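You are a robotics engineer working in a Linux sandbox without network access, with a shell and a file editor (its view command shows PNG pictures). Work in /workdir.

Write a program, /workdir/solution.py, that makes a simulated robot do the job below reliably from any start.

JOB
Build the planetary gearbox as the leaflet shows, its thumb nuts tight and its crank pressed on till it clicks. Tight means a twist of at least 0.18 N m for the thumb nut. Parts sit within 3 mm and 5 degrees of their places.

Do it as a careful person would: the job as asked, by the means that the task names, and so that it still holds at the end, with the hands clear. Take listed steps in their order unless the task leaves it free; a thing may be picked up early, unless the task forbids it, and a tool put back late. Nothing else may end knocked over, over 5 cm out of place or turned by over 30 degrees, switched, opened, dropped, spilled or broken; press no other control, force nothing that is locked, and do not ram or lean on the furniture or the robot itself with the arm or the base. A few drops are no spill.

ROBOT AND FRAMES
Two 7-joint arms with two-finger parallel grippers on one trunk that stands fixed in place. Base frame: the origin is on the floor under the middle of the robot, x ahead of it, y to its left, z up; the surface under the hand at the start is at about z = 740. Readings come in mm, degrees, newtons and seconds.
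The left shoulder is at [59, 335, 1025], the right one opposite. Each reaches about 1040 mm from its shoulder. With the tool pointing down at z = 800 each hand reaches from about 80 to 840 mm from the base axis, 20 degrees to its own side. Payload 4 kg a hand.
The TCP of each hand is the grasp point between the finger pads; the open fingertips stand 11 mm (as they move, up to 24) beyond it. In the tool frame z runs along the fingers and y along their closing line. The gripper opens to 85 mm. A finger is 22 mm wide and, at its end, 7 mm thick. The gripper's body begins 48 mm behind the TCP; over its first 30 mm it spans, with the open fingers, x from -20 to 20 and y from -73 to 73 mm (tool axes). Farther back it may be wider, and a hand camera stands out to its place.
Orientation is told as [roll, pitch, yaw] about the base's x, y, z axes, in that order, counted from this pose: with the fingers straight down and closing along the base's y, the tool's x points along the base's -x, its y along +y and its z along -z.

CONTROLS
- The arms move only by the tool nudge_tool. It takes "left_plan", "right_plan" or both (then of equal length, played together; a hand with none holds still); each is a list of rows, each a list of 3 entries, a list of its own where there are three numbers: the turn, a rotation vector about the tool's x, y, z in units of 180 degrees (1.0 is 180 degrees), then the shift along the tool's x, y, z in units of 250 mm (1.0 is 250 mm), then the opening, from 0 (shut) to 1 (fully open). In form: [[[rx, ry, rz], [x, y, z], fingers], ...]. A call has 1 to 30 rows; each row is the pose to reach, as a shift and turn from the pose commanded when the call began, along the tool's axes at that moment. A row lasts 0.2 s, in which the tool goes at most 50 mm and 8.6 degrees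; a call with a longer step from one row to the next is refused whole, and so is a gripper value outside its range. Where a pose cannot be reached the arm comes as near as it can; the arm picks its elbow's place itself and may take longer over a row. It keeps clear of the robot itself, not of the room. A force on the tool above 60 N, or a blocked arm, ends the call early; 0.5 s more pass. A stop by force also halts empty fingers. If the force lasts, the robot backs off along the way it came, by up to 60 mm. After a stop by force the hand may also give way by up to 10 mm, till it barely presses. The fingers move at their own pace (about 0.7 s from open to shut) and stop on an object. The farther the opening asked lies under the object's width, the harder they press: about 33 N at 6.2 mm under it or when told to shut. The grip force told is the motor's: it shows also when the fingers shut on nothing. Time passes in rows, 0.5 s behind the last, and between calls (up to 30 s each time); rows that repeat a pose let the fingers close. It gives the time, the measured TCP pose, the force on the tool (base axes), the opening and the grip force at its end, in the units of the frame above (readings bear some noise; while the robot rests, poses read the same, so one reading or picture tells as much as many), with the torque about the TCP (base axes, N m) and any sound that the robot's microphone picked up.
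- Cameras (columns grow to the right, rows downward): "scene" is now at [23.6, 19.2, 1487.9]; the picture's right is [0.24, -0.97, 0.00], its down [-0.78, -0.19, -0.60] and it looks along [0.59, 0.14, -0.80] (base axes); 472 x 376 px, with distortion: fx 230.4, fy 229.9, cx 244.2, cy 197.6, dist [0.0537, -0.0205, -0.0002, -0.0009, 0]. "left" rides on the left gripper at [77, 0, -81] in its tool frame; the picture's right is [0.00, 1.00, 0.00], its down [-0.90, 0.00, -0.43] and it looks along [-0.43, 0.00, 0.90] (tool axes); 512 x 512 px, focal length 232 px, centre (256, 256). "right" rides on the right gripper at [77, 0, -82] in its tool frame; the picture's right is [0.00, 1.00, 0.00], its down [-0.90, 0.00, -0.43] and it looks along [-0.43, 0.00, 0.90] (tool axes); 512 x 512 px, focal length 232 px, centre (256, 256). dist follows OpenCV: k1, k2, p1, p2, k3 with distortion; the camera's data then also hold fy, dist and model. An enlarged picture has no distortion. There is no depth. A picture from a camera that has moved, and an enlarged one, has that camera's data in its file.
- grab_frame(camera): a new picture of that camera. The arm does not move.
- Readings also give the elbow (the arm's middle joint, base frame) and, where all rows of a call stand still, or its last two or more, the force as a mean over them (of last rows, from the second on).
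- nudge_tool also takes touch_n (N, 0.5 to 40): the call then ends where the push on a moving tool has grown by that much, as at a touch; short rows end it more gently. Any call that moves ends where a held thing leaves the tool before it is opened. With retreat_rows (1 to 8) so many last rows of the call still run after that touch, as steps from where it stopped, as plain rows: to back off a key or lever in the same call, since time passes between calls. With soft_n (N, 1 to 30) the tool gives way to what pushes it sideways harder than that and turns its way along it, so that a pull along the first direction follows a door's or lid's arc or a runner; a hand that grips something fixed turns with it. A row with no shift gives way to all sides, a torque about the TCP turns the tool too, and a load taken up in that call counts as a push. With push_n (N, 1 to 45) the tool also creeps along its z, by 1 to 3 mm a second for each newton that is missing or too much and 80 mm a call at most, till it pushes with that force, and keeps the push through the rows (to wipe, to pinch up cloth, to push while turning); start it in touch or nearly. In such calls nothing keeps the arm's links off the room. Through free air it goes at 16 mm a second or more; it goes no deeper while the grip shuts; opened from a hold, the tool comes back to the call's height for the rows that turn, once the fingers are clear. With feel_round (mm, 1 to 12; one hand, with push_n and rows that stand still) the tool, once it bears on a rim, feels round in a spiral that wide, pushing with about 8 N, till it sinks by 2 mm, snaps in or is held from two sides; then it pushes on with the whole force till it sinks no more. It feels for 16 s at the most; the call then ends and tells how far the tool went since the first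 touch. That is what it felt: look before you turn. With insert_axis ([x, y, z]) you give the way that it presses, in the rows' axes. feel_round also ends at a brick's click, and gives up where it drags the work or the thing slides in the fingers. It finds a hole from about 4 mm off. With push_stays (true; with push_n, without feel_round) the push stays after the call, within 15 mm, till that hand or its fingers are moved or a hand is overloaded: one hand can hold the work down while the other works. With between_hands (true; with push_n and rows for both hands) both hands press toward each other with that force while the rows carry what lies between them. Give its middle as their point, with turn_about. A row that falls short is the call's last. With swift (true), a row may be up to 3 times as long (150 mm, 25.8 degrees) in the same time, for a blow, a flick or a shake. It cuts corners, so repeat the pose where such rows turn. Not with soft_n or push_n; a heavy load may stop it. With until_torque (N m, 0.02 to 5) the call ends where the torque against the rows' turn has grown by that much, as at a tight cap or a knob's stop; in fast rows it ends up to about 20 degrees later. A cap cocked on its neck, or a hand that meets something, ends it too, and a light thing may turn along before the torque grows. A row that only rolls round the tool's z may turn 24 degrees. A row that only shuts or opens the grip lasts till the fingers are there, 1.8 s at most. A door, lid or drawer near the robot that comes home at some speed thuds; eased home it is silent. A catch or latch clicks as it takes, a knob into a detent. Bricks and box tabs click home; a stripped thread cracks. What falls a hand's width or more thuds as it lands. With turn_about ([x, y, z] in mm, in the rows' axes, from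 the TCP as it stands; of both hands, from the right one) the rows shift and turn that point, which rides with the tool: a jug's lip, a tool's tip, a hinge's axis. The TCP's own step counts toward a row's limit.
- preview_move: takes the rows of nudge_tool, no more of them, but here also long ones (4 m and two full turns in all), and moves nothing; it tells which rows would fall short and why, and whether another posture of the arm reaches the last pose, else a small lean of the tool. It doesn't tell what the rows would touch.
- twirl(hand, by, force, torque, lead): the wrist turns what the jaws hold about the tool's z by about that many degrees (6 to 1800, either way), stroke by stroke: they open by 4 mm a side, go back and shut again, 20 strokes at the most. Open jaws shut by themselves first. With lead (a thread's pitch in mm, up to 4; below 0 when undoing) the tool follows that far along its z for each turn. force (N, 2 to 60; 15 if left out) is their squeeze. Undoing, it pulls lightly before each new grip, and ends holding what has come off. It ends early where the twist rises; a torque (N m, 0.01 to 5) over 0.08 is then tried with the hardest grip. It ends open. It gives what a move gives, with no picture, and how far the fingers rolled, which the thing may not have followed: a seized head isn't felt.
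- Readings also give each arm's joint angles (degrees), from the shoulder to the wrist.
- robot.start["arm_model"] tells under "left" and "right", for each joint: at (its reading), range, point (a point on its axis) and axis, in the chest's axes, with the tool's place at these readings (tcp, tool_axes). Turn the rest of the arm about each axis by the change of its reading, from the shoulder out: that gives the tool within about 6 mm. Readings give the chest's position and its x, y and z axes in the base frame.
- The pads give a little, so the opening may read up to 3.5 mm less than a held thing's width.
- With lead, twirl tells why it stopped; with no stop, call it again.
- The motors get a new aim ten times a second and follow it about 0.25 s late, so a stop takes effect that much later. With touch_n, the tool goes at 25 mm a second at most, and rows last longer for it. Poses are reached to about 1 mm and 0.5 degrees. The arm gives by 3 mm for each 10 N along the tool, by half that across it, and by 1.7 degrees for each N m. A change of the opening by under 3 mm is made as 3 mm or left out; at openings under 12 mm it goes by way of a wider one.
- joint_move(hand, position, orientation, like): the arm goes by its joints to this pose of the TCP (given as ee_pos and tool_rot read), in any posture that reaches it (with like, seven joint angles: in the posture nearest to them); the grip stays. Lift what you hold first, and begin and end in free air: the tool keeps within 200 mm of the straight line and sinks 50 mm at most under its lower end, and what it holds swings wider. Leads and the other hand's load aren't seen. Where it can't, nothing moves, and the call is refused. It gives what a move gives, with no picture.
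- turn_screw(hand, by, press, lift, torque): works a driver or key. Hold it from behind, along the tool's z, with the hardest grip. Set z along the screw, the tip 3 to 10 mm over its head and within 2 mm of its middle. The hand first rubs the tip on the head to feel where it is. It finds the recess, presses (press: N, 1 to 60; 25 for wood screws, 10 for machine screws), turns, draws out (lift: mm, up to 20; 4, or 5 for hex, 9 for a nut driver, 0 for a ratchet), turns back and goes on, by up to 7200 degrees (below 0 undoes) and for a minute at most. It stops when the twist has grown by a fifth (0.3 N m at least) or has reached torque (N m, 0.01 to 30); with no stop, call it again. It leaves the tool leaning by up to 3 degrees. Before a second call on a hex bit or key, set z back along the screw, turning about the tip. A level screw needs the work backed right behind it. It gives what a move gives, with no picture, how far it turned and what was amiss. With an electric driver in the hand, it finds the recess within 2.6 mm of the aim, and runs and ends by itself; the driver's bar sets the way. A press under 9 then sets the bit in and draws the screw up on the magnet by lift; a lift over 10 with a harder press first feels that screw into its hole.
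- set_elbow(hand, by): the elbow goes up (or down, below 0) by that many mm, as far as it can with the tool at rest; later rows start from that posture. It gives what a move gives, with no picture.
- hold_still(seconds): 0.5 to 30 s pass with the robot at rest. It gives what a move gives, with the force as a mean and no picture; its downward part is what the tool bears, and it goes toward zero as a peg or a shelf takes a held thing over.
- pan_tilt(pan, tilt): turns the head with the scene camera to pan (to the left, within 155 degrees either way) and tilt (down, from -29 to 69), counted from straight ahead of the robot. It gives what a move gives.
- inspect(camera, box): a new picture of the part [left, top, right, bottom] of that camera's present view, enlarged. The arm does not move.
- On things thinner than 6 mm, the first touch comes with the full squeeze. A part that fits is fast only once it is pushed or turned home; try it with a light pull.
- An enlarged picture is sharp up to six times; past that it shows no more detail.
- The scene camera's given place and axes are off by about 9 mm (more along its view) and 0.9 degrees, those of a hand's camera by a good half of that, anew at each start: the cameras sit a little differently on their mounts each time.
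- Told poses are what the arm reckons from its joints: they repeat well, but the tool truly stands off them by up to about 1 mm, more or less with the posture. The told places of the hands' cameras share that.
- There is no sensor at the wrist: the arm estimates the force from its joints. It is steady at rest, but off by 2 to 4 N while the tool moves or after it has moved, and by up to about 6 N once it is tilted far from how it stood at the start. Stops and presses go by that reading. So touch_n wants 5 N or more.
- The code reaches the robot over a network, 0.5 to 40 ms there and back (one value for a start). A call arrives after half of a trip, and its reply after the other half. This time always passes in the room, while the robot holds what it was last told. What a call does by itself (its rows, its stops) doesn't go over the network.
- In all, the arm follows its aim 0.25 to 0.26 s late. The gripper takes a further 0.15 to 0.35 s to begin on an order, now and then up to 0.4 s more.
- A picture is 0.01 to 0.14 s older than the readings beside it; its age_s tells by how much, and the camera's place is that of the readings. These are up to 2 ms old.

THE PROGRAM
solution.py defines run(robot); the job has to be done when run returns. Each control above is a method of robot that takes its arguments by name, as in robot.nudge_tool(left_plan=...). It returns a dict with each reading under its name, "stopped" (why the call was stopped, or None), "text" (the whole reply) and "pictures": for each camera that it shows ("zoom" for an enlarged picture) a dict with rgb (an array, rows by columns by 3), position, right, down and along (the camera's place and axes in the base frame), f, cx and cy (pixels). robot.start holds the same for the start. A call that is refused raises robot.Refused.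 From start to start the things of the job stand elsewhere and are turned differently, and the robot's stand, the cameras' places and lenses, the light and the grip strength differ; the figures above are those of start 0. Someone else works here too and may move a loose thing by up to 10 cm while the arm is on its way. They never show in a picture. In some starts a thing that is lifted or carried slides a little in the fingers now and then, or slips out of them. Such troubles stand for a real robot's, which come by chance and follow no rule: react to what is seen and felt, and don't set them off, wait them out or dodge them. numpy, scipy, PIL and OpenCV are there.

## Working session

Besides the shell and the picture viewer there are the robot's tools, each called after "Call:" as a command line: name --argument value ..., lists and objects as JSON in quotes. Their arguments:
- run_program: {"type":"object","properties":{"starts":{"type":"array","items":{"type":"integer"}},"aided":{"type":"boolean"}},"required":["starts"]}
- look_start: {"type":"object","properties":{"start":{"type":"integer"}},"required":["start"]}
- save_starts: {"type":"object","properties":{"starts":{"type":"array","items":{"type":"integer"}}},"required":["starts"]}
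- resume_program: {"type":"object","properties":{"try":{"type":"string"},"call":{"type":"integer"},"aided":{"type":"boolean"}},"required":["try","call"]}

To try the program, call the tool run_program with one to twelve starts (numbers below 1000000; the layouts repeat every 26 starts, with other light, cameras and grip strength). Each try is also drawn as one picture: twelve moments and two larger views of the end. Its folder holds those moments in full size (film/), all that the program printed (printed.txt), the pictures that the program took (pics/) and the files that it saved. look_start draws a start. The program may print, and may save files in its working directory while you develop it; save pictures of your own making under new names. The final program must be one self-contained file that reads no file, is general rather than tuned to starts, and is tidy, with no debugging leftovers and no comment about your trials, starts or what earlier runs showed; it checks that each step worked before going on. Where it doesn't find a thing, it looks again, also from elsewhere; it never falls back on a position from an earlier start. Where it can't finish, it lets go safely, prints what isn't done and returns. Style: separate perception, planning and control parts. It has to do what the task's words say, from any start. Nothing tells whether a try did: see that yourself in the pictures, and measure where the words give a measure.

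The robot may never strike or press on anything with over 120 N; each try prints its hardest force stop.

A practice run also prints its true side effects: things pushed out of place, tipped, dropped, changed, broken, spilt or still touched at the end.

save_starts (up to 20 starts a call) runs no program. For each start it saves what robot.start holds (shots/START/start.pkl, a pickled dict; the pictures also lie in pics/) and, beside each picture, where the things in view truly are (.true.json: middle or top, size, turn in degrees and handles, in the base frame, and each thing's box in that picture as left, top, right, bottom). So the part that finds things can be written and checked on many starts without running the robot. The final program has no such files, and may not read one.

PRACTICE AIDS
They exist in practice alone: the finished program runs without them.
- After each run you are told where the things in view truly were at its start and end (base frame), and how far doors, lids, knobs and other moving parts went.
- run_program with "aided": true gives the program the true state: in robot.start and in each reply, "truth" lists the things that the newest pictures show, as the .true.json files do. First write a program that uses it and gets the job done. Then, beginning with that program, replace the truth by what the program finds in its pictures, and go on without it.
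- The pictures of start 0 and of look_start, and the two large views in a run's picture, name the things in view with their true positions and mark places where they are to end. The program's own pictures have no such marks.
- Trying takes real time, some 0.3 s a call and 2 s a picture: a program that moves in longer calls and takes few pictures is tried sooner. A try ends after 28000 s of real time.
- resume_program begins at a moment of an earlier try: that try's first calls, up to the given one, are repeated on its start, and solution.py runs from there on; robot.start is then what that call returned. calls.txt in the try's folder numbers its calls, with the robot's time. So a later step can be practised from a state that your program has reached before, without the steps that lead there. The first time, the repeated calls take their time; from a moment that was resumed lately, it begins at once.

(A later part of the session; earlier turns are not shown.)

```bash
cd /workdir && cat src/c_kit.py src/d_fit.py
```

```text
# ======================================================================================
# The kit and the hand. Each part's origin is on its axis, at its underside.
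# ======================================================================================

POST_ANGLES, POST_CIRCLE = (90, 210, 330), 62.0
PIN_ANGLES, PIN_CIRCLE = (30, 150, 270), 30.0
PLATE_TOP = 10.0
CRANK_ARM, CRANK_CAP = 36.0, 13.9


def tube(outer, inner, height, chamfer=0.5, lead_in=0.5, bottom=0.0):
    return [(inner + lead_in, bottom), (outer - chamfer, bottom), (outer, bottom + chamfer), (outer, height - chamfer),
            (outer - chamfer, height), (inner + lead_in, height), (inner, height - lead_in), (inner, bottom + lead_in)]


def pin(radius, bottom, top, tip):
    return [(0, bottom), (radius, bottom), (radius, top - 1.6), (tip, top), (0, top)]


def around(radius, angles):
    return [radius * heading(angle)[:2] for angle in angles]


def gear_teeth(bottom, top):
    return Prism(toothed_outline([(12.1, 2.0), (13.4, 2.2), (15.0, 2.05), (17.2, 0.66)], 12), bottom, top)


def base_shape():
    corners = ((1, 1, 0), (-1, 1, 90), (-1, -1, 180), (1, -1, 270))
    plate = np.vstack([circle(12, 64 * x, 8 + 60 * y, start, start + 90, 7) for x, y, start in corners])
    shaft = [(0, PLATE_TOP), (5.9, PLATE_TOP), (5.9, 15.9), (5.0, 16.7), (3.9, 16.7), (3.9, 38.6), (2.7, 40.3), (0, 40.3)]
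    posts = [Lathe(pin(2.85, PLATE_TOP, 64.2, 1.9), at) for at in around(POST_CIRCLE, POST_ANGLES)]
    return Shape([Prism(plate, 0, PLATE_TOP), Lathe(shaft), *posts], 0.8)


def bearing_shape():
    seals = [(circle(radius), z) for radius in (8.0, 12.17) for z in (0, 8)]
    return Shape([Lathe(tube(14, 6.1, 8))], 0.6, seals)


def carrier_shape():
    arm = np.vstack([[(10, -8.85)], circle(8.85, PIN_CIRCLE, 0, -90, 90, 9), [(10, 8.85)]])
    return Shape([Lathe([(6.7, 0), (18.7, 0), (18.7, 11), (6.7, 11)])]
                 + [Prism(turned_outline(arm, angle), 0, 10.6) for angle in PIN_ANGLES]
                 + [Lathe(pin(3.8, 10.6, 35, 2.65), at) for at in around(PIN_CIRCLE, PIN_ANGLES)], 0.8)


def bush_shape():
    return Shape([Lathe([(4.1, 0), (9, 0), (9, 1.2), (8.7, 1.5), (6, 1.5), (6, 21.2), (5.55, 21.7), (4.4, 21.7), (4.1, 21.3)])], 0.5)


def planet_shape():
    tapered_ends = Prism(toothed_outline([(12.1, 1.25), (16.3, 0.25)], 12), 0, 2.3, [circle(7.1)])
    return Shape([Lathe(tube(10.5, 6.15, 21.3)), tapered_ends, gear_teeth(2.3, 10.1)], 0.6)


def sun_hexagon():
    return [Prism(circle(5.35, count=6), 39.9, 47.6), Prism(circle(4.15, count=6), 47.6, 49)]


def sun_shape():
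    steps = [(0, 0), (11.2, 0), (11.2, 19), (9, 19), (9, 23.5), (5.7, 23.5), (5.7, 39.9), (0, 39.9)]
    return Shape([Lathe(steps), gear_teeth(4.1, 11.4), *sun_hexagon()], 0.6, clarity=0.76)


def ring_shape():
    gaps = turned_outline(toothed_outline([(42.6, 2.85), (47.8, 0.75)], 36), 5)
    lugs = [Lathe([(3.25, 0), (9, 0), (9, 26.9), (3.25, 26.9)], at) for at in around(POST_CIRCLE, POST_ANGLES)]
    return Shape([Prism(circle(55.1, count=180), 16, 26.9, [gaps]), *lugs], 1.2, clarity=0.76)


def spacer_shape():
    return Shape([Lathe(tube(7.5, 3.25, 12, lead_in=1.0))], 0.5)


def bridge_shape():
    arm = [(16, -7), (56, -7), (56, 7), (16, 7)]
    hub = [(7.1, 0), (19, 0), (19, 7.5), (15, 7.5), (14.2, 6.5), (14.2, 3), (7.1, 3)]
    return Shape([Lathe(hub)] + [Prism(turned_outline(arm, angle), 0, 7.2) for angle in POST_ANGLES]
                 + [Lathe([(3.3, 0), (9.5, 0), (9.5, 7.2), (3.3, 7.2)], at) for at in around(POST_CIRCLE, POST_ANGLES)], 1.0)


def nut_shape():
    knurl = np.vstack([turned_outline([(13, 0), 11.9 * heading(7.5)[:2]], 15 * i) for i in range(24)])
    return Shape([Prism(knurl, 4.1, 14.5, [circle(3.3)]), Lathe([(3.3, 1), (4.3, 0), (7.1, 0), (7.5, 0.5), (7.5, 4.1), (3.3, 4.1)])], 0.6)


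def crank_shape():
    arm = np.vstack([[(7, -6.2)], circle(6.2, CRANK_ARM, 0, -90, 90, 13), [(7, 6.2)]])
    hub = Prism(circle(9.9), 0, 11, [circle(6.3, count=6)])
    cap = Lathe([(0, 11), (9.9, 11), (9.9, CRANK_CAP), (0, CRANK_CAP)])
    handle = Lathe([(0, 9.8), (5.5, 9.8), (6.75, 12), (6.75, 29.6), (5.5, 31.8), (0, 31.8)], (CRANK_ARM, 0))
    return Shape([hub, cap, Prism(arm, 0, 9.8), handle], 0.6, [(circle(9.9), 10.8)], clarity=0.68)


class Grip:
    """A place to pinch a part: a point of it, how far the fingertips may pass that point, and the closing line.

    With no closing line given, any line across the part's axis will do.
    """

    def __init__(self, point, depth, width, closing=None):
        self.point, self.depth, self.width, self.closing = np.asarray(point, float), depth, width, closing


def arm_grips(angles, radius, height, depth, width, across=90):
    return [Grip(radius * heading(a) + height * UP, depth, width, heading(a + across)) for a in angles]


def end_grip(length, depth):
    return Grip(UP * length / 2, depth, length, UP)


class Kind:
    """A kind of part.

    period: the turn after which it looks the same; None where it is round.
    tumbles: the turns about its x axis that lead from standing upright to its other ways of lying.
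    droops: for some of these, how far its x axis then slopes down.
    """

    def __init__(self, name, shape, colours, period, grips, tumbles=(), spare_grips=(), droops=()):
        self.name, self.shape, self.colours, self.period = name, shape, colours.split(), period
        self.grips, self.spare_grips, self.tumbles, self.droops = grips, list(spare_grips), tumbles, dict(droops)
        self.radius = float(np.hypot(*shape.points[:, :2].T).max())
        self.height = float(shape.points[:, 2].max())
        self.outline_turns = (period or 0) > 60

    def tumbled(self, tumble, yaw):
        """The part's axes in one of its ways of lying."""
        return turn(UP, yaw) @ turn((0, 1, 0), self.droops.get(tumble, 0)) @ turn((1, 0, 0), tumble)

    def at_rest(self, axes):
        """The axes turned by the least that lets the part lie still on a level."""
        spins = range(0, 360, self.period) if self.outline_turns else [90 - bearing_of(axes[2])]
        ups = [axes @ (self.tumbled(tumble, 0) @ turn(UP, spin))[2] for tumble in (0, *self.tumbles) for spin in spins]
        return turn_to_vertical(max(ups, key=lambda up: up[2])) @ axes

    def resting(self, axes, spot, level=TABLE_Z):
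        """The pose with these axes in which the part lies on a level with its middle over a spot."""
        x, y = np.subtract(spot[:2], (axes @ self.shape.middle)[:2])
        return Pose([x, y, level - (self.shape.points @ axes[2]).min()], axes)


BASE = Kind("base", base_shape(), "grey", 360,
            [Grip((0, 0, 30), 10, 7.8)] + [Grip((*at, 61), 3, 5.7) for at in around(POST_CIRCLE, POST_ANGLES)])
BEARING = Kind("bearing", bearing_shape(), "blue", None, [Grip((0, 0, 5.8), 4, 28)], (90,), [end_grip(8, 5)])
CARRIER = Kind("carrier", carrier_shape(), "teal", 120, arm_grips(PIN_ANGLES, 29, 7, 5, 18), (-102.5, 180),
               [Grip((*at, 26), 6, 7.6) for at in around(PIN_CIRCLE, PIN_ANGLES)])
BUSH = Kind("bush", bush_shape(), "yellow", None, [Grip((0, 0, 16), 8, 12)], (98, 180),
            [Grip((0, 0, 0.7), 6, 18), end_grip(21.7, 4)])
PLANET = Kind("planet gear", planet_shape(), "orange", 30, [Grip((0, 0, 17.5), 4.5, 21)], (90, 124, 180),
              [Grip((0, 0, 6.2), 6, 33.9), end_grip(21.3, 6)])
SUN = Kind("sun gear", sun_shape(), "yellow", 60, [Grip((0, 0, 33), 7, 11.8)], (108,), [Grip((0, 0, 7.7), 6, 33.9)])
RING = Kind("ring gear", ring_shape(), "white", 120, arm_grips(POST_ANGLES, 56.7, 23, 7, 28.6, across=0),
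            spare_grips=arm_grips([post + side for post in POST_ANGLES for side in (-40, 40)], 48.5, 22, 5, 13.3, across=0))
SPACER = Kind("spacer", spacer_shape(), "steel white", None, [Grip((0, 0, 9), 6, 15)], (90,), [end_grip(12, 5)])
BRIDGE = Kind("bridge", bridge_shape(), "blue", 120, arm_grips(POST_ANGLES, 34, 5.2, 3.5, 14))
NUT = Kind("thumb nut", nut_shape(), "black", 15, [Grip((0, 0, 11), 6, 25.8)], (90, 180),
           [Grip((0, 0, 6.5), 5.5, 25.8), end_grip(14.5, 6)])
CRANK = Kind("crank", crank_shape(), "red", 360, [Grip((0, 0, 9), 6, 19.8, heading(90))], (90, -90, 180),
             [Grip((CRANK_ARM, 0, 24), 5, 13.5), Grip((0, 0, 7), 7, 14, UP)], {90: 5, -90: 5, 180: -22})
KINDS = (BASE, BEARING, CARRIER, BUSH, PLANET, SUN, RING, SPACER, BRIDGE, NUT, CRANK)
SUN_HEXAGON = Shape(sun_hexagon(), 0.3)

WRIST_LENGTH = 309.5


def rectangle(half_width, near, far):
    return [(-half_width, near), (half_width, near), (half_width, far), (-half_width, far)]


FINGER = Shape([Prism(rectangle(11, 0, 7), -38, 0), Prism(rectangle(7.5, 7, 13.5), -40, -6),
                Prism(rectangle(15, 0, 33), -62, -40), Prism(rectangle(20, -8, 45), -80, -62)], 3.0)


def fingertip(opening):
    """How far the fingertips stand beyond the TCP."""
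    return float(np.interp(opening, (20, 30, 40, 50, 70, 85), (24.1, 23.4, 22.4, 20.8, 16.0, 10.6)))


def finger_solids(tool, opening):
    return [(FINGER, tool @ Pose.upright([0, side * opening / 2, fingertip(opening)], 90 - 90 * side)) for side in (1, -1)]


def box_points(low, high, spacing):
    """Points on the faces of a box."""
    lines = [np.linspace(a, b, math.ceil((b - a) / spacing) + 1) for a, b in zip(low, high)]
    points = np.stack(np.meshgrid(*lines), -1).reshape(-1, 3)
    return points[((points == low) | (points == high)).any(1)]


@functools.cache
def hand_points(opening):
    """Points on the fingers, and on the rest of the hand and the wrist, in the tool's frame."""
    side, tip = opening / 2, fingertip(opening)
    finger = np.vstack([box_points((-11, side, tip - 38), (11, side + 7, tip), 3.0),
                        box_points((-7.5, side + 7, tip - 40), (7.5, side + 13.5, tip - 6), 4.0)])
    knuckle = max(side + 33, 60 + opening / 4)
    body = [box_points((-14, -side - 33, tip - 62), (14, side + 33, tip - 42), 6.0),
            box_points((-19, -(side + 33 + knuckle) / 2, -62), (19, (side + 33 + knuckle) / 2, tip - 62), 8.0),
            box_points((-19, -min(knuckle, 75), -95), (19, min(knuckle, 75), -55), 8.0),
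            box_points((-58, -17, -124), (-33, 17, -83), 9.0),
            box_points((65, -16, -118), (99, 16, -83), 9.0),
            box_points((35, -45, -175), (80, 45, -130), 12.0)]
    body += [np.c_[circle(40 if z > -160 else 48, count=20), np.full(20, z)] for z in range(-98, -360, -15)]
    body = np.vstack(body)
    between = (np.abs(body[:, 1]) < side - 3) & (body[:, 2] > -48)
    return np.vstack([finger, finger * [1, -1, 1]]), body[~between]


class Step:
    """One part of the leaflet, and its seat in the base's frame.

    entry: the height of its underside at which it meets the tip of its shaft, pin or post.
    short: how far above its seat the lowering ends, where a thread begins or the fingers can't follow.
    wiggle: how far it may be twisted either way if it sticks.
    """

    def __init__(self, label, kind, spot, height, entry, yaw=0.0, short=0.0, wiggle=0.0):
        self.label, self.kind, self.short, self.wiggle = label, kind, short, wiggle
        self.seat, self.travel = Pose.upright([*spot, height], yaw), entry - height


def steps_at(kind, radius, angles, *heights, **options):
    return [Step(f"{kind.name} {number}", kind, spot, *heights, **options) for number, spot in enumerate(around(radius, angles), 1)]


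AXIS = (0.0, 0.0)
LEAFLET = [
    Step("lower bearing", BEARING, AXIS, 10, 40),
    Step("carrier", CARRIER, AXIS, 11.5, 40, wiggle=3),
    *steps_at(BUSH, PIN_CIRCLE, PIN_ANGLES, 22.7, 46.5),
    *steps_at(PLANET, PIN_CIRCLE, PIN_ANGLES, 24.5, 46.5, yaw=15),
    Step("sun gear", SUN, AXIS, 22.7, 40, wiggle=4),
    Step("ring gear", RING, AXIS, 10, 64),
    *steps_at(SPACER, POST_CIRCLE, POST_ANGLES, 37, 64),
    Step("bridge", BRIDGE, AXIS, 49, 72),
    Step("upper bearing", BEARING, AXIS, 53, 72, short=2.2),
    *steps_at(NUT, POST_CIRCLE, POST_ANGLES, 57, 64, short=6.3),
    Step("crank", CRANK, AXIS, 62.6, 72, wiggle=12),
]
CRANK_HOME = 61.3

# ======================================================================================
# Perception: pictures, and fitting a shape's edges to them
# ======================================================================================

class Picture:
    """A hand camera's picture, with the pose and the opening that the hand had."""

    def __init__(self, data, arm, tool, opening):
        self.rgb = np.ascontiguousarray(data["rgb"])
        self.f, self.centre = data["f"], np.array([data["cx"], data["cy"]]) - 0.5
        self.arm, self.tool, self.opening = arm, tool, opening
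        self.size = np.array(self.rgb.shape[1::-1])
        self._smooth = {}

    @property
    def camera(self):
        return self.tool @ self.arm.mount

    def project(self, points):
        local = self.camera.local(points)
        return self.centre + self.f * local[..., :2] / np.maximum(local[..., 2:], 1e-3)

    def on_level(self, pixels, z):
        """Where the rays through these pixels meet the height z."""
        flat = (np.asarray(pixels, float) - self.centre) / self.f
        rays = np.concatenate([flat, np.ones_like(flat[..., :1])], axis=-1) @ self.camera.R.T
        return self.camera.p + rays * (z - self.camera.p[2]) / np.minimum(rays[..., 2:], -1e-3)

    def shows(self, pixels, border=0):
        return ((pixels >= border) & (pixels <= self.size - 1 - border)).all(-1)

    def pixel_size(self, point):
        return float(self.camera.local(point)[2]) / self.f

    def colours(self, pixels, blur=1.0):
        """Colours at an array of pixels of two axes."""
        if blur not in self._smooth:
            self._smooth[blur] = cv2.GaussianBlur(self.rgb.astype(np.float32), (0, 0), blur)
        pixels = pixels.astype(np.float32)
        return cv2.remap(self._smooth[blur], pixels[..., 0], pixels[..., 1], cv2.INTER_LINEAR,
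                         borderMode=cv2.BORDER_REPLICATE)

    def contrast(self, pixels, normals, blur):
        """How strongly the colour changes across the given lines, from 0 to 1."""
        ahead = self.colours(pixels + normals * blur, blur)
        behind = self.colours(pixels - normals * blur, blur)
        step = np.linalg.norm(ahead - behind, axis=-1) / np.sqrt((ahead + behind).mean(-1) + 40)
        return step ** 2 / (step ** 2 + 0.8 ** 2)


class Trace:
    """The edges of a shape that one picture should show, and the edges found near them."""

    def __init__(self, shape, pose, picture, others=()):
        self.picture, self.clarity = picture, shape.clarity
        eye = picture.camera.p
        points, directions = shape.edges_seen_from(pose.local(eye))
        keep = picture.shows(picture.project(pose.apply(points)), 3)
        rays = points - pose.local(eye)
        keep &= np.abs((rays * directions).sum(1)) < 0.97 * np.linalg.norm(rays, axis=1)
        for other, at in (*others, *finger_solids(picture.tool, picture.opening)):
            keep[keep] = ~other.hides(at.local(pose.apply(points[keep])), at.local(eye),
                                      0.6 if other is FINGER else -0.09)
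        self.points, self.directions = points[keep], directions[keep]
        self.aim(pose)

    def aim(self, pose):
        world = pose.apply(self.points)
        self.pixels = self.picture.project(world)
        along = self.picture.project(world + 0.05 * self.directions @ pose.R.T) - self.pixels
        self.normals = along[:, ::-1] * [1, -1] / np.linalg.norm(along, axis=1, keepdims=True)

    def scan(self, pose, reach):
        """Finds the edges within reach (mm) across each sample."""
        self.aim(pose)
        self.pixel = self.picture.pixel_size(pose.apply(self.points.mean(0)))
        count = int(reach / self.pixel) + 3
        offsets = np.arange(-count, count + 1.0)
        colours = self.picture.colours(self.pixels[:, None] + self.normals[:, None] * offsets[:, None])
        step = np.linalg.norm(colours[:, 2:] - colours[:, :-2], axis=2) / np.sqrt(2 * colours[:, 1:-1].mean(2) + 40)
        before, here, after = step[:, :-2], step[:, 1:-1], step[:, 2:]
        peak = (here > before) & (here >= after)
        self.offsets = offsets[2:-2] + np.where(peak, 0.5 * (before - after) / np.minimum(before - 2 * here + after, -1e-6), 0)
        self.strengths = peak * here ** 3 / (here ** 3 + 0.6 ** 3)

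    def residuals(self, pose, width):
        """For each sample: the way (mm) to its edge, the edge's weight, and the direction that closes the way."""
        camera = self.picture.camera
        world = pose.apply(self.points)
        moved = ((self.picture.project(world) - self.pixels) * self.normals).sum(1)
        gaps = self.offsets - moved[:, None]
        weights = self.strengths * np.exp(-0.5 * (gaps / max(width / self.pixel, 0.7)) ** 2)
        total = weights.sum(1)
        local = camera.local(world)
        pull = np.c_[self.normals, -(self.normals * local[:, :2]).sum(1) / local[:, 2]] @ camera.R.T
        gap = (weights * gaps).sum(1) / np.maximum(total, 1e-9) * local[:, 2] / self.picture.f
        return gap, total / (total + 0.2), pull

    def support(self, pose):
        """The share of the samples that lie on an edge."""
        return float(np.mean(self.residuals(pose, 0.1)[1])) / self.clarity if len(self.points) else 0.0

    @staticmethod
    def evidence(shape, pose, picture, others=()):
        """How much a picture speaks for a pose: edges that are found count for it, and missing ones against it."""
        trace = Trace(shape, pose, picture, others)
        if len(trace.points) <= 10:
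            return 0.0
        trace.scan(pose, 0.6)
        return len(trace.points) * (trace.support(pose) - 0.45)


def narrowing(reach):
    """Matching widths (mm) from coarse to fine."""
    return np.geomspace(reach / 2, 0.08, 22)


def fit_pose(shape, pose, pictures, spread, reach=1.0, others=(), about=None):
    """Refines a pose from the edges in the pictures; returns it with the share of edges found.

    spread tells how far it may be off along x, y, z (mm) and about them (degrees); 0 holds it.
    """
    spread = np.r_[spread[:3], np.radians(spread[3:])]
    free = spread > 0
    pivot = shape.middle if about is None else about
    total = np.zeros(6)
    for search in (reach, min(reach, 0.4)):
        traces = [trace for trace in (Trace(shape, pose, p, others) for p in pictures) if len(trace.points) > 10]
        if not traces:
            return pose, 0.0
        for trace in traces:
            trace.scan(pose, search * 1.5)
        for width in narrowing(search):
            centre = pose.apply(pivot)
            normal, right = np.diag(spread[free] ** -2), -total[free] / spread[free] ** 2
            for trace in traces:
                gap, weight, pull = trace.residuals(pose, width)
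                rows = np.c_[pull, np.cross(pose.apply(trace.points) - centre, pull)][:, free]
                weight = weight / 0.4 ** 2
                normal += rows.T @ (rows * weight[:, None])
                right += rows.T @ (gap * weight)
            step = np.zeros(6)
            step[free] = np.linalg.solve(normal, right)
            total += step
            pose = pose.turned(Rotation.from_rotvec(step[3:]).as_matrix(), centre).shifted(step[:3])
    return pose, float(np.mean([trace.support(pose) for trace in traces]))


def search_pose(shape, pose, picture, shifts, turns=(0.0,), others=(), axis=UP, about=None):
    """The best of a grid of poses: each of the shifts with each of the turns about the axis."""
    shifts = np.asarray(shifts, float)
    pixel = picture.pixel_size(pose.apply(shape.middle))
    steps = np.linalg.norm(shifts[1:] - shifts[0], axis=1)
    blur = max(1.0, round(0.4 * steps.min() / pixel)) if len(steps) else 1.5
    best, traced_at = (-1.0, pose), math.inf
    for angle in turns:
        turned = pose.turned(turn(axis, angle), about)
        if abs(angle - traced_at) > 7:
            trace, traced_at = Trace(shape, turned, picture, others), angle
        if len(trace.points) < 10:
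            continue
        trace.aim(turned)
        some = slice(None, None, max(1, len(trace.points) // 350))
        pixels = picture.project(turned.apply(trace.points[some])[None] + shifts[:, None])
        scores = picture.contrast(pixels, trace.normals[some], blur).mean(1)
        if scores.max() > best[0]:
            best = (float(scores.max()), turned.shifted(shifts[scores.argmax()]))
    return best[1], best[0]


def shift_grid(reach, step, first=(1, 0, 0), second=(0, 1, 0)):
    line = np.arange(-round(reach / step), round(reach / step) + 1) * step
    return np.array([a * np.asarray(first) + b * np.asarray(second) for a in line for b in line])
```

Call:
resume_program --try "035_start28" --call 557

```text
start 28: the program ran to its end; ended at 2818 s after 496 calls; force stops 0; side effects: none; picture: runs/036_start28/film.png
truly, at the start (base frame, mm): gearbox base middle [567.0, 151.0, 772.0], turned -174.0 degrees; large bearing middle [706.0, 201.0, 744.0], turned 100.0 degrees; large bearing middle [612.0, -233.0, 744.0], turned -135.0 degrees; planet carrier middle [566.0, 472.0, 758.0], turned 21.0 degrees; brass bush middle [492.0, -68.0, 751.0], turned 160.0 degrees; planet gear middle [365.0, -236.0, 750.0], turned 95.0 degrees; brass bush middle [689.0, 259.0, 751.0], turned 114.0 degrees; planet gear middle [833.0, -124.0, 750.0], turned 157.0 degrees; brass bush middle [699.0, -148.0, 751.0], turned -6.0 degrees; planet gear middle [564.0, -162.0, 750.0], turned 134.0 degrees; sun gear middle [751.0, 134.0, 764.0], turned -53.0 degrees; ring gear middle [470.0, 328.0, 754.0], turned 171.0 degrees; spacer middle [680.0, 122.0, 746.0], turned 117.0 degrees; spacer middle [590.0, -66.0, 746.0], turned -148.0 degrees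; spacer middle [730.0, 58.0, 746.0], turned -67.0 degrees; top bridge middle [700.0, 402.0, 744.0], turned 102.0 degrees
truly, at the end (base frame, mm): gearbox base middle [564.0, 151.0, 772.0], turned -177.0 degrees; large bearing middle [563.0, 159.0, 754.0], turned 87.0 degrees; large bearing middle [563.0, 159.0, 797.0], turned -83.0 degrees; planet carrier middle [562.0, 166.0, 769.0], turned -176.0 degrees; brass bush middle [538.0, 142.0, 774.0], turned 178.0 degrees; planet gear middle [590.0, 146.0, 775.0], turned 139.0 degrees; brass bush middle [590.0, 146.0, 774.0], turned 117.0 degrees; planet gear middle [561.0, 189.0, 775.0], turned 168.0 degrees; brass bush middle [561.0, 189.0, 774.0], turned 27.0 degrees; planet gear middle [538.0, 142.0, 775.0], turned -162.0 degrees; sun gear middle [563.0, 159.0, 787.0], turned -117.0 degrees; ring gear middle [570.0, 163.0, 763.0], turned -57.0 degrees; spacer middle [615.0, 193.0, 783.0], turned 136.0 degrees; spacer middle [566.0, 97.0, 783.0], turned -70.0 degrees; spacer middle [508.0, 187.0, 783.0], turned -109.0 degrees; top bridge middle [549.0, 166.0, 793.0], turned 63.0 degrees
planet gear 3: parts were taken off again to get at the spacer
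ring gear: the ring gear has slid in the fingers
The gearbox is built.
```

```bash
cd /workdir && python3 dev/sum.py 036_start28; grep -n "twirl" runs/036_start28/log.txt | cut -c1-330
```

```text
== 036_start28
spacer 2 @557: Tr D Tl33 D. Tr D. Tl D. Tl D. <parts were taken off again to get at the spacer>
planet 3 @636: Tl LT0.7 on(0.80 0.3)
sun @660: Tl LT0.2 on(0.75 -0.5)
ring @683: Tl.. FR... LF40.7 h(0.53 2.5) <the ring gear has slid in the fingers> D h(0.69 2.2).
ring @714: Tl.. LT-0.1 on(0.76 0.1)
spacer 1 @739: Tl LT0.9 on(0.88 -0.1)
spacer 2 @761: Tl LT-0.0 on(0.91 -0.7)
spacer 3 @783: Tl12 D. Tl LT0.4 on(0.89 -0.5)
bridge @819: Tl LT0.5 on(0.82 0.2)
upper bearing @841: Tr D. Tl LT2.4 on(0.91 -0.5)
nut 1 @880: Tl LT6.0 910 890 373! on(0.77 -0.6)
nut 2 @906: Tr12 D. Tl LT5.9 910 720 547! on(0.86 -0.3)
nut 3 @953: Tr D. Tl LT6.0 930 900 322! on(0.77 -0.7)
crank @997: Tl38 D. Tl LT0.2 on(0.75 -0.0). SNAP <!! The gearbox is built.>
219:     > twirl {'hand': 'left', 'by': 1800, 'lead': 1.0, 'torque': 0.3} {'stopped': None, 'clock': 2009.6, 'fingers rolled': 910.0, 'strokes': 6} [571.5, 96.8, 829.1] [-2.9, -1.8, 2.0] [0.4, -0.21, 0.09] 38.4
220:     > twirl {'hand': 'left', 'by': 1800, 'lead': 1.0, 'torque': 0.3} {'stopped': None, 'clock': 2082.6, 'fingers rolled': 890.0, 'strokes': 6} [571.7, 97.1, 824.0] [-1.8, -0.3, 0.8] [0.15, 0.01, 0.28] 38.4
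221:     > twirl {'hand': 'left', 'by': 1800, 'lead': 1.0, 'torque': 0.3} {'stopped': 'the twist at the wrist rose to the torque asked for', 'clock': 2132.4, 'fingers rolled': 373.0, 'strokes': 5} [571.6, 96.7, 823.0] [-0.7, -0.8, 2.5] [0.2, 0.24, 0.04] 38.4
248:     > twirl {'hand': 'left', 'by': 1800, 'lead': 1.0, 'torque': 0.3} {'stopped': None, 'clock': 2290.3, 'fingers rolled': 910.0, 'strokes': 6} [615.2, 195.3, 829.0] [-0.8, -0.1, -0.1] [0.04, 0.1, 0.15] 38.4
249:     > twirl {'hand': 'left', 'by': 1800, 'lead': 1.0, 'torque': 0.3} {'stopped': None, 'clock': 2350.8, 'fingers rolled': 720.0, 'strokes': 5} [615.0, 195.3, 823.4] [-1.8, -0.9, 2.4] [0.21, 0.06, 0.2] 38.4
250:     > twirl {'hand': 'left', 'by': 1800, 'lead': 1.0, 'torque': 0.3} {'stopped': 'the twist at the wrist rose to the torque asked for', 'clock': 2416.8, 'fingers rolled': 547.0, 'strokes': 6} [613.7, 194.3, 821.9] [-1.0, -1.1, 0.5] [0.38, 0.07, 0.1] 38.1
276:     > twirl {'hand': 'left', 'by': 1800, 'lead': 1.0, 'torque': 0.3} {'stopped': None, 'clock': 2567.9, 'fingers rolled': 930.0, 'strokes': 6} [508.2, 186.4, 828.4] [-1.5, -1.1, 0.8] [0.39, 0.09, 0.19] 38.4
277:     > twirl {'hand': 'left', 'by': 1800, 'lead': 1.0, 'torque': 0.3} {'stopped': None, 'clock': 2640.8, 'fingers rolled': 900.0, 'strokes': 6} [508.5, 186.4, 822.9] [-0.1, -1.3, -0.9] [0.46, -0.12, 0.19] 38.4
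278:     > twirl {'hand': 'left', 'by': 1800, 'lead': 1.0, 'torque': 0.3} {'stopped': 'the twist at the wrist rose to the torque asked for', 'clock': 2682.6, 'fingers rolled': 322.0, 'strokes': 4} [507.8, 187.0, 824.0] [-2.2, -0.6, 0.4] [0.25, -0.23, 0.2] 38.4
```

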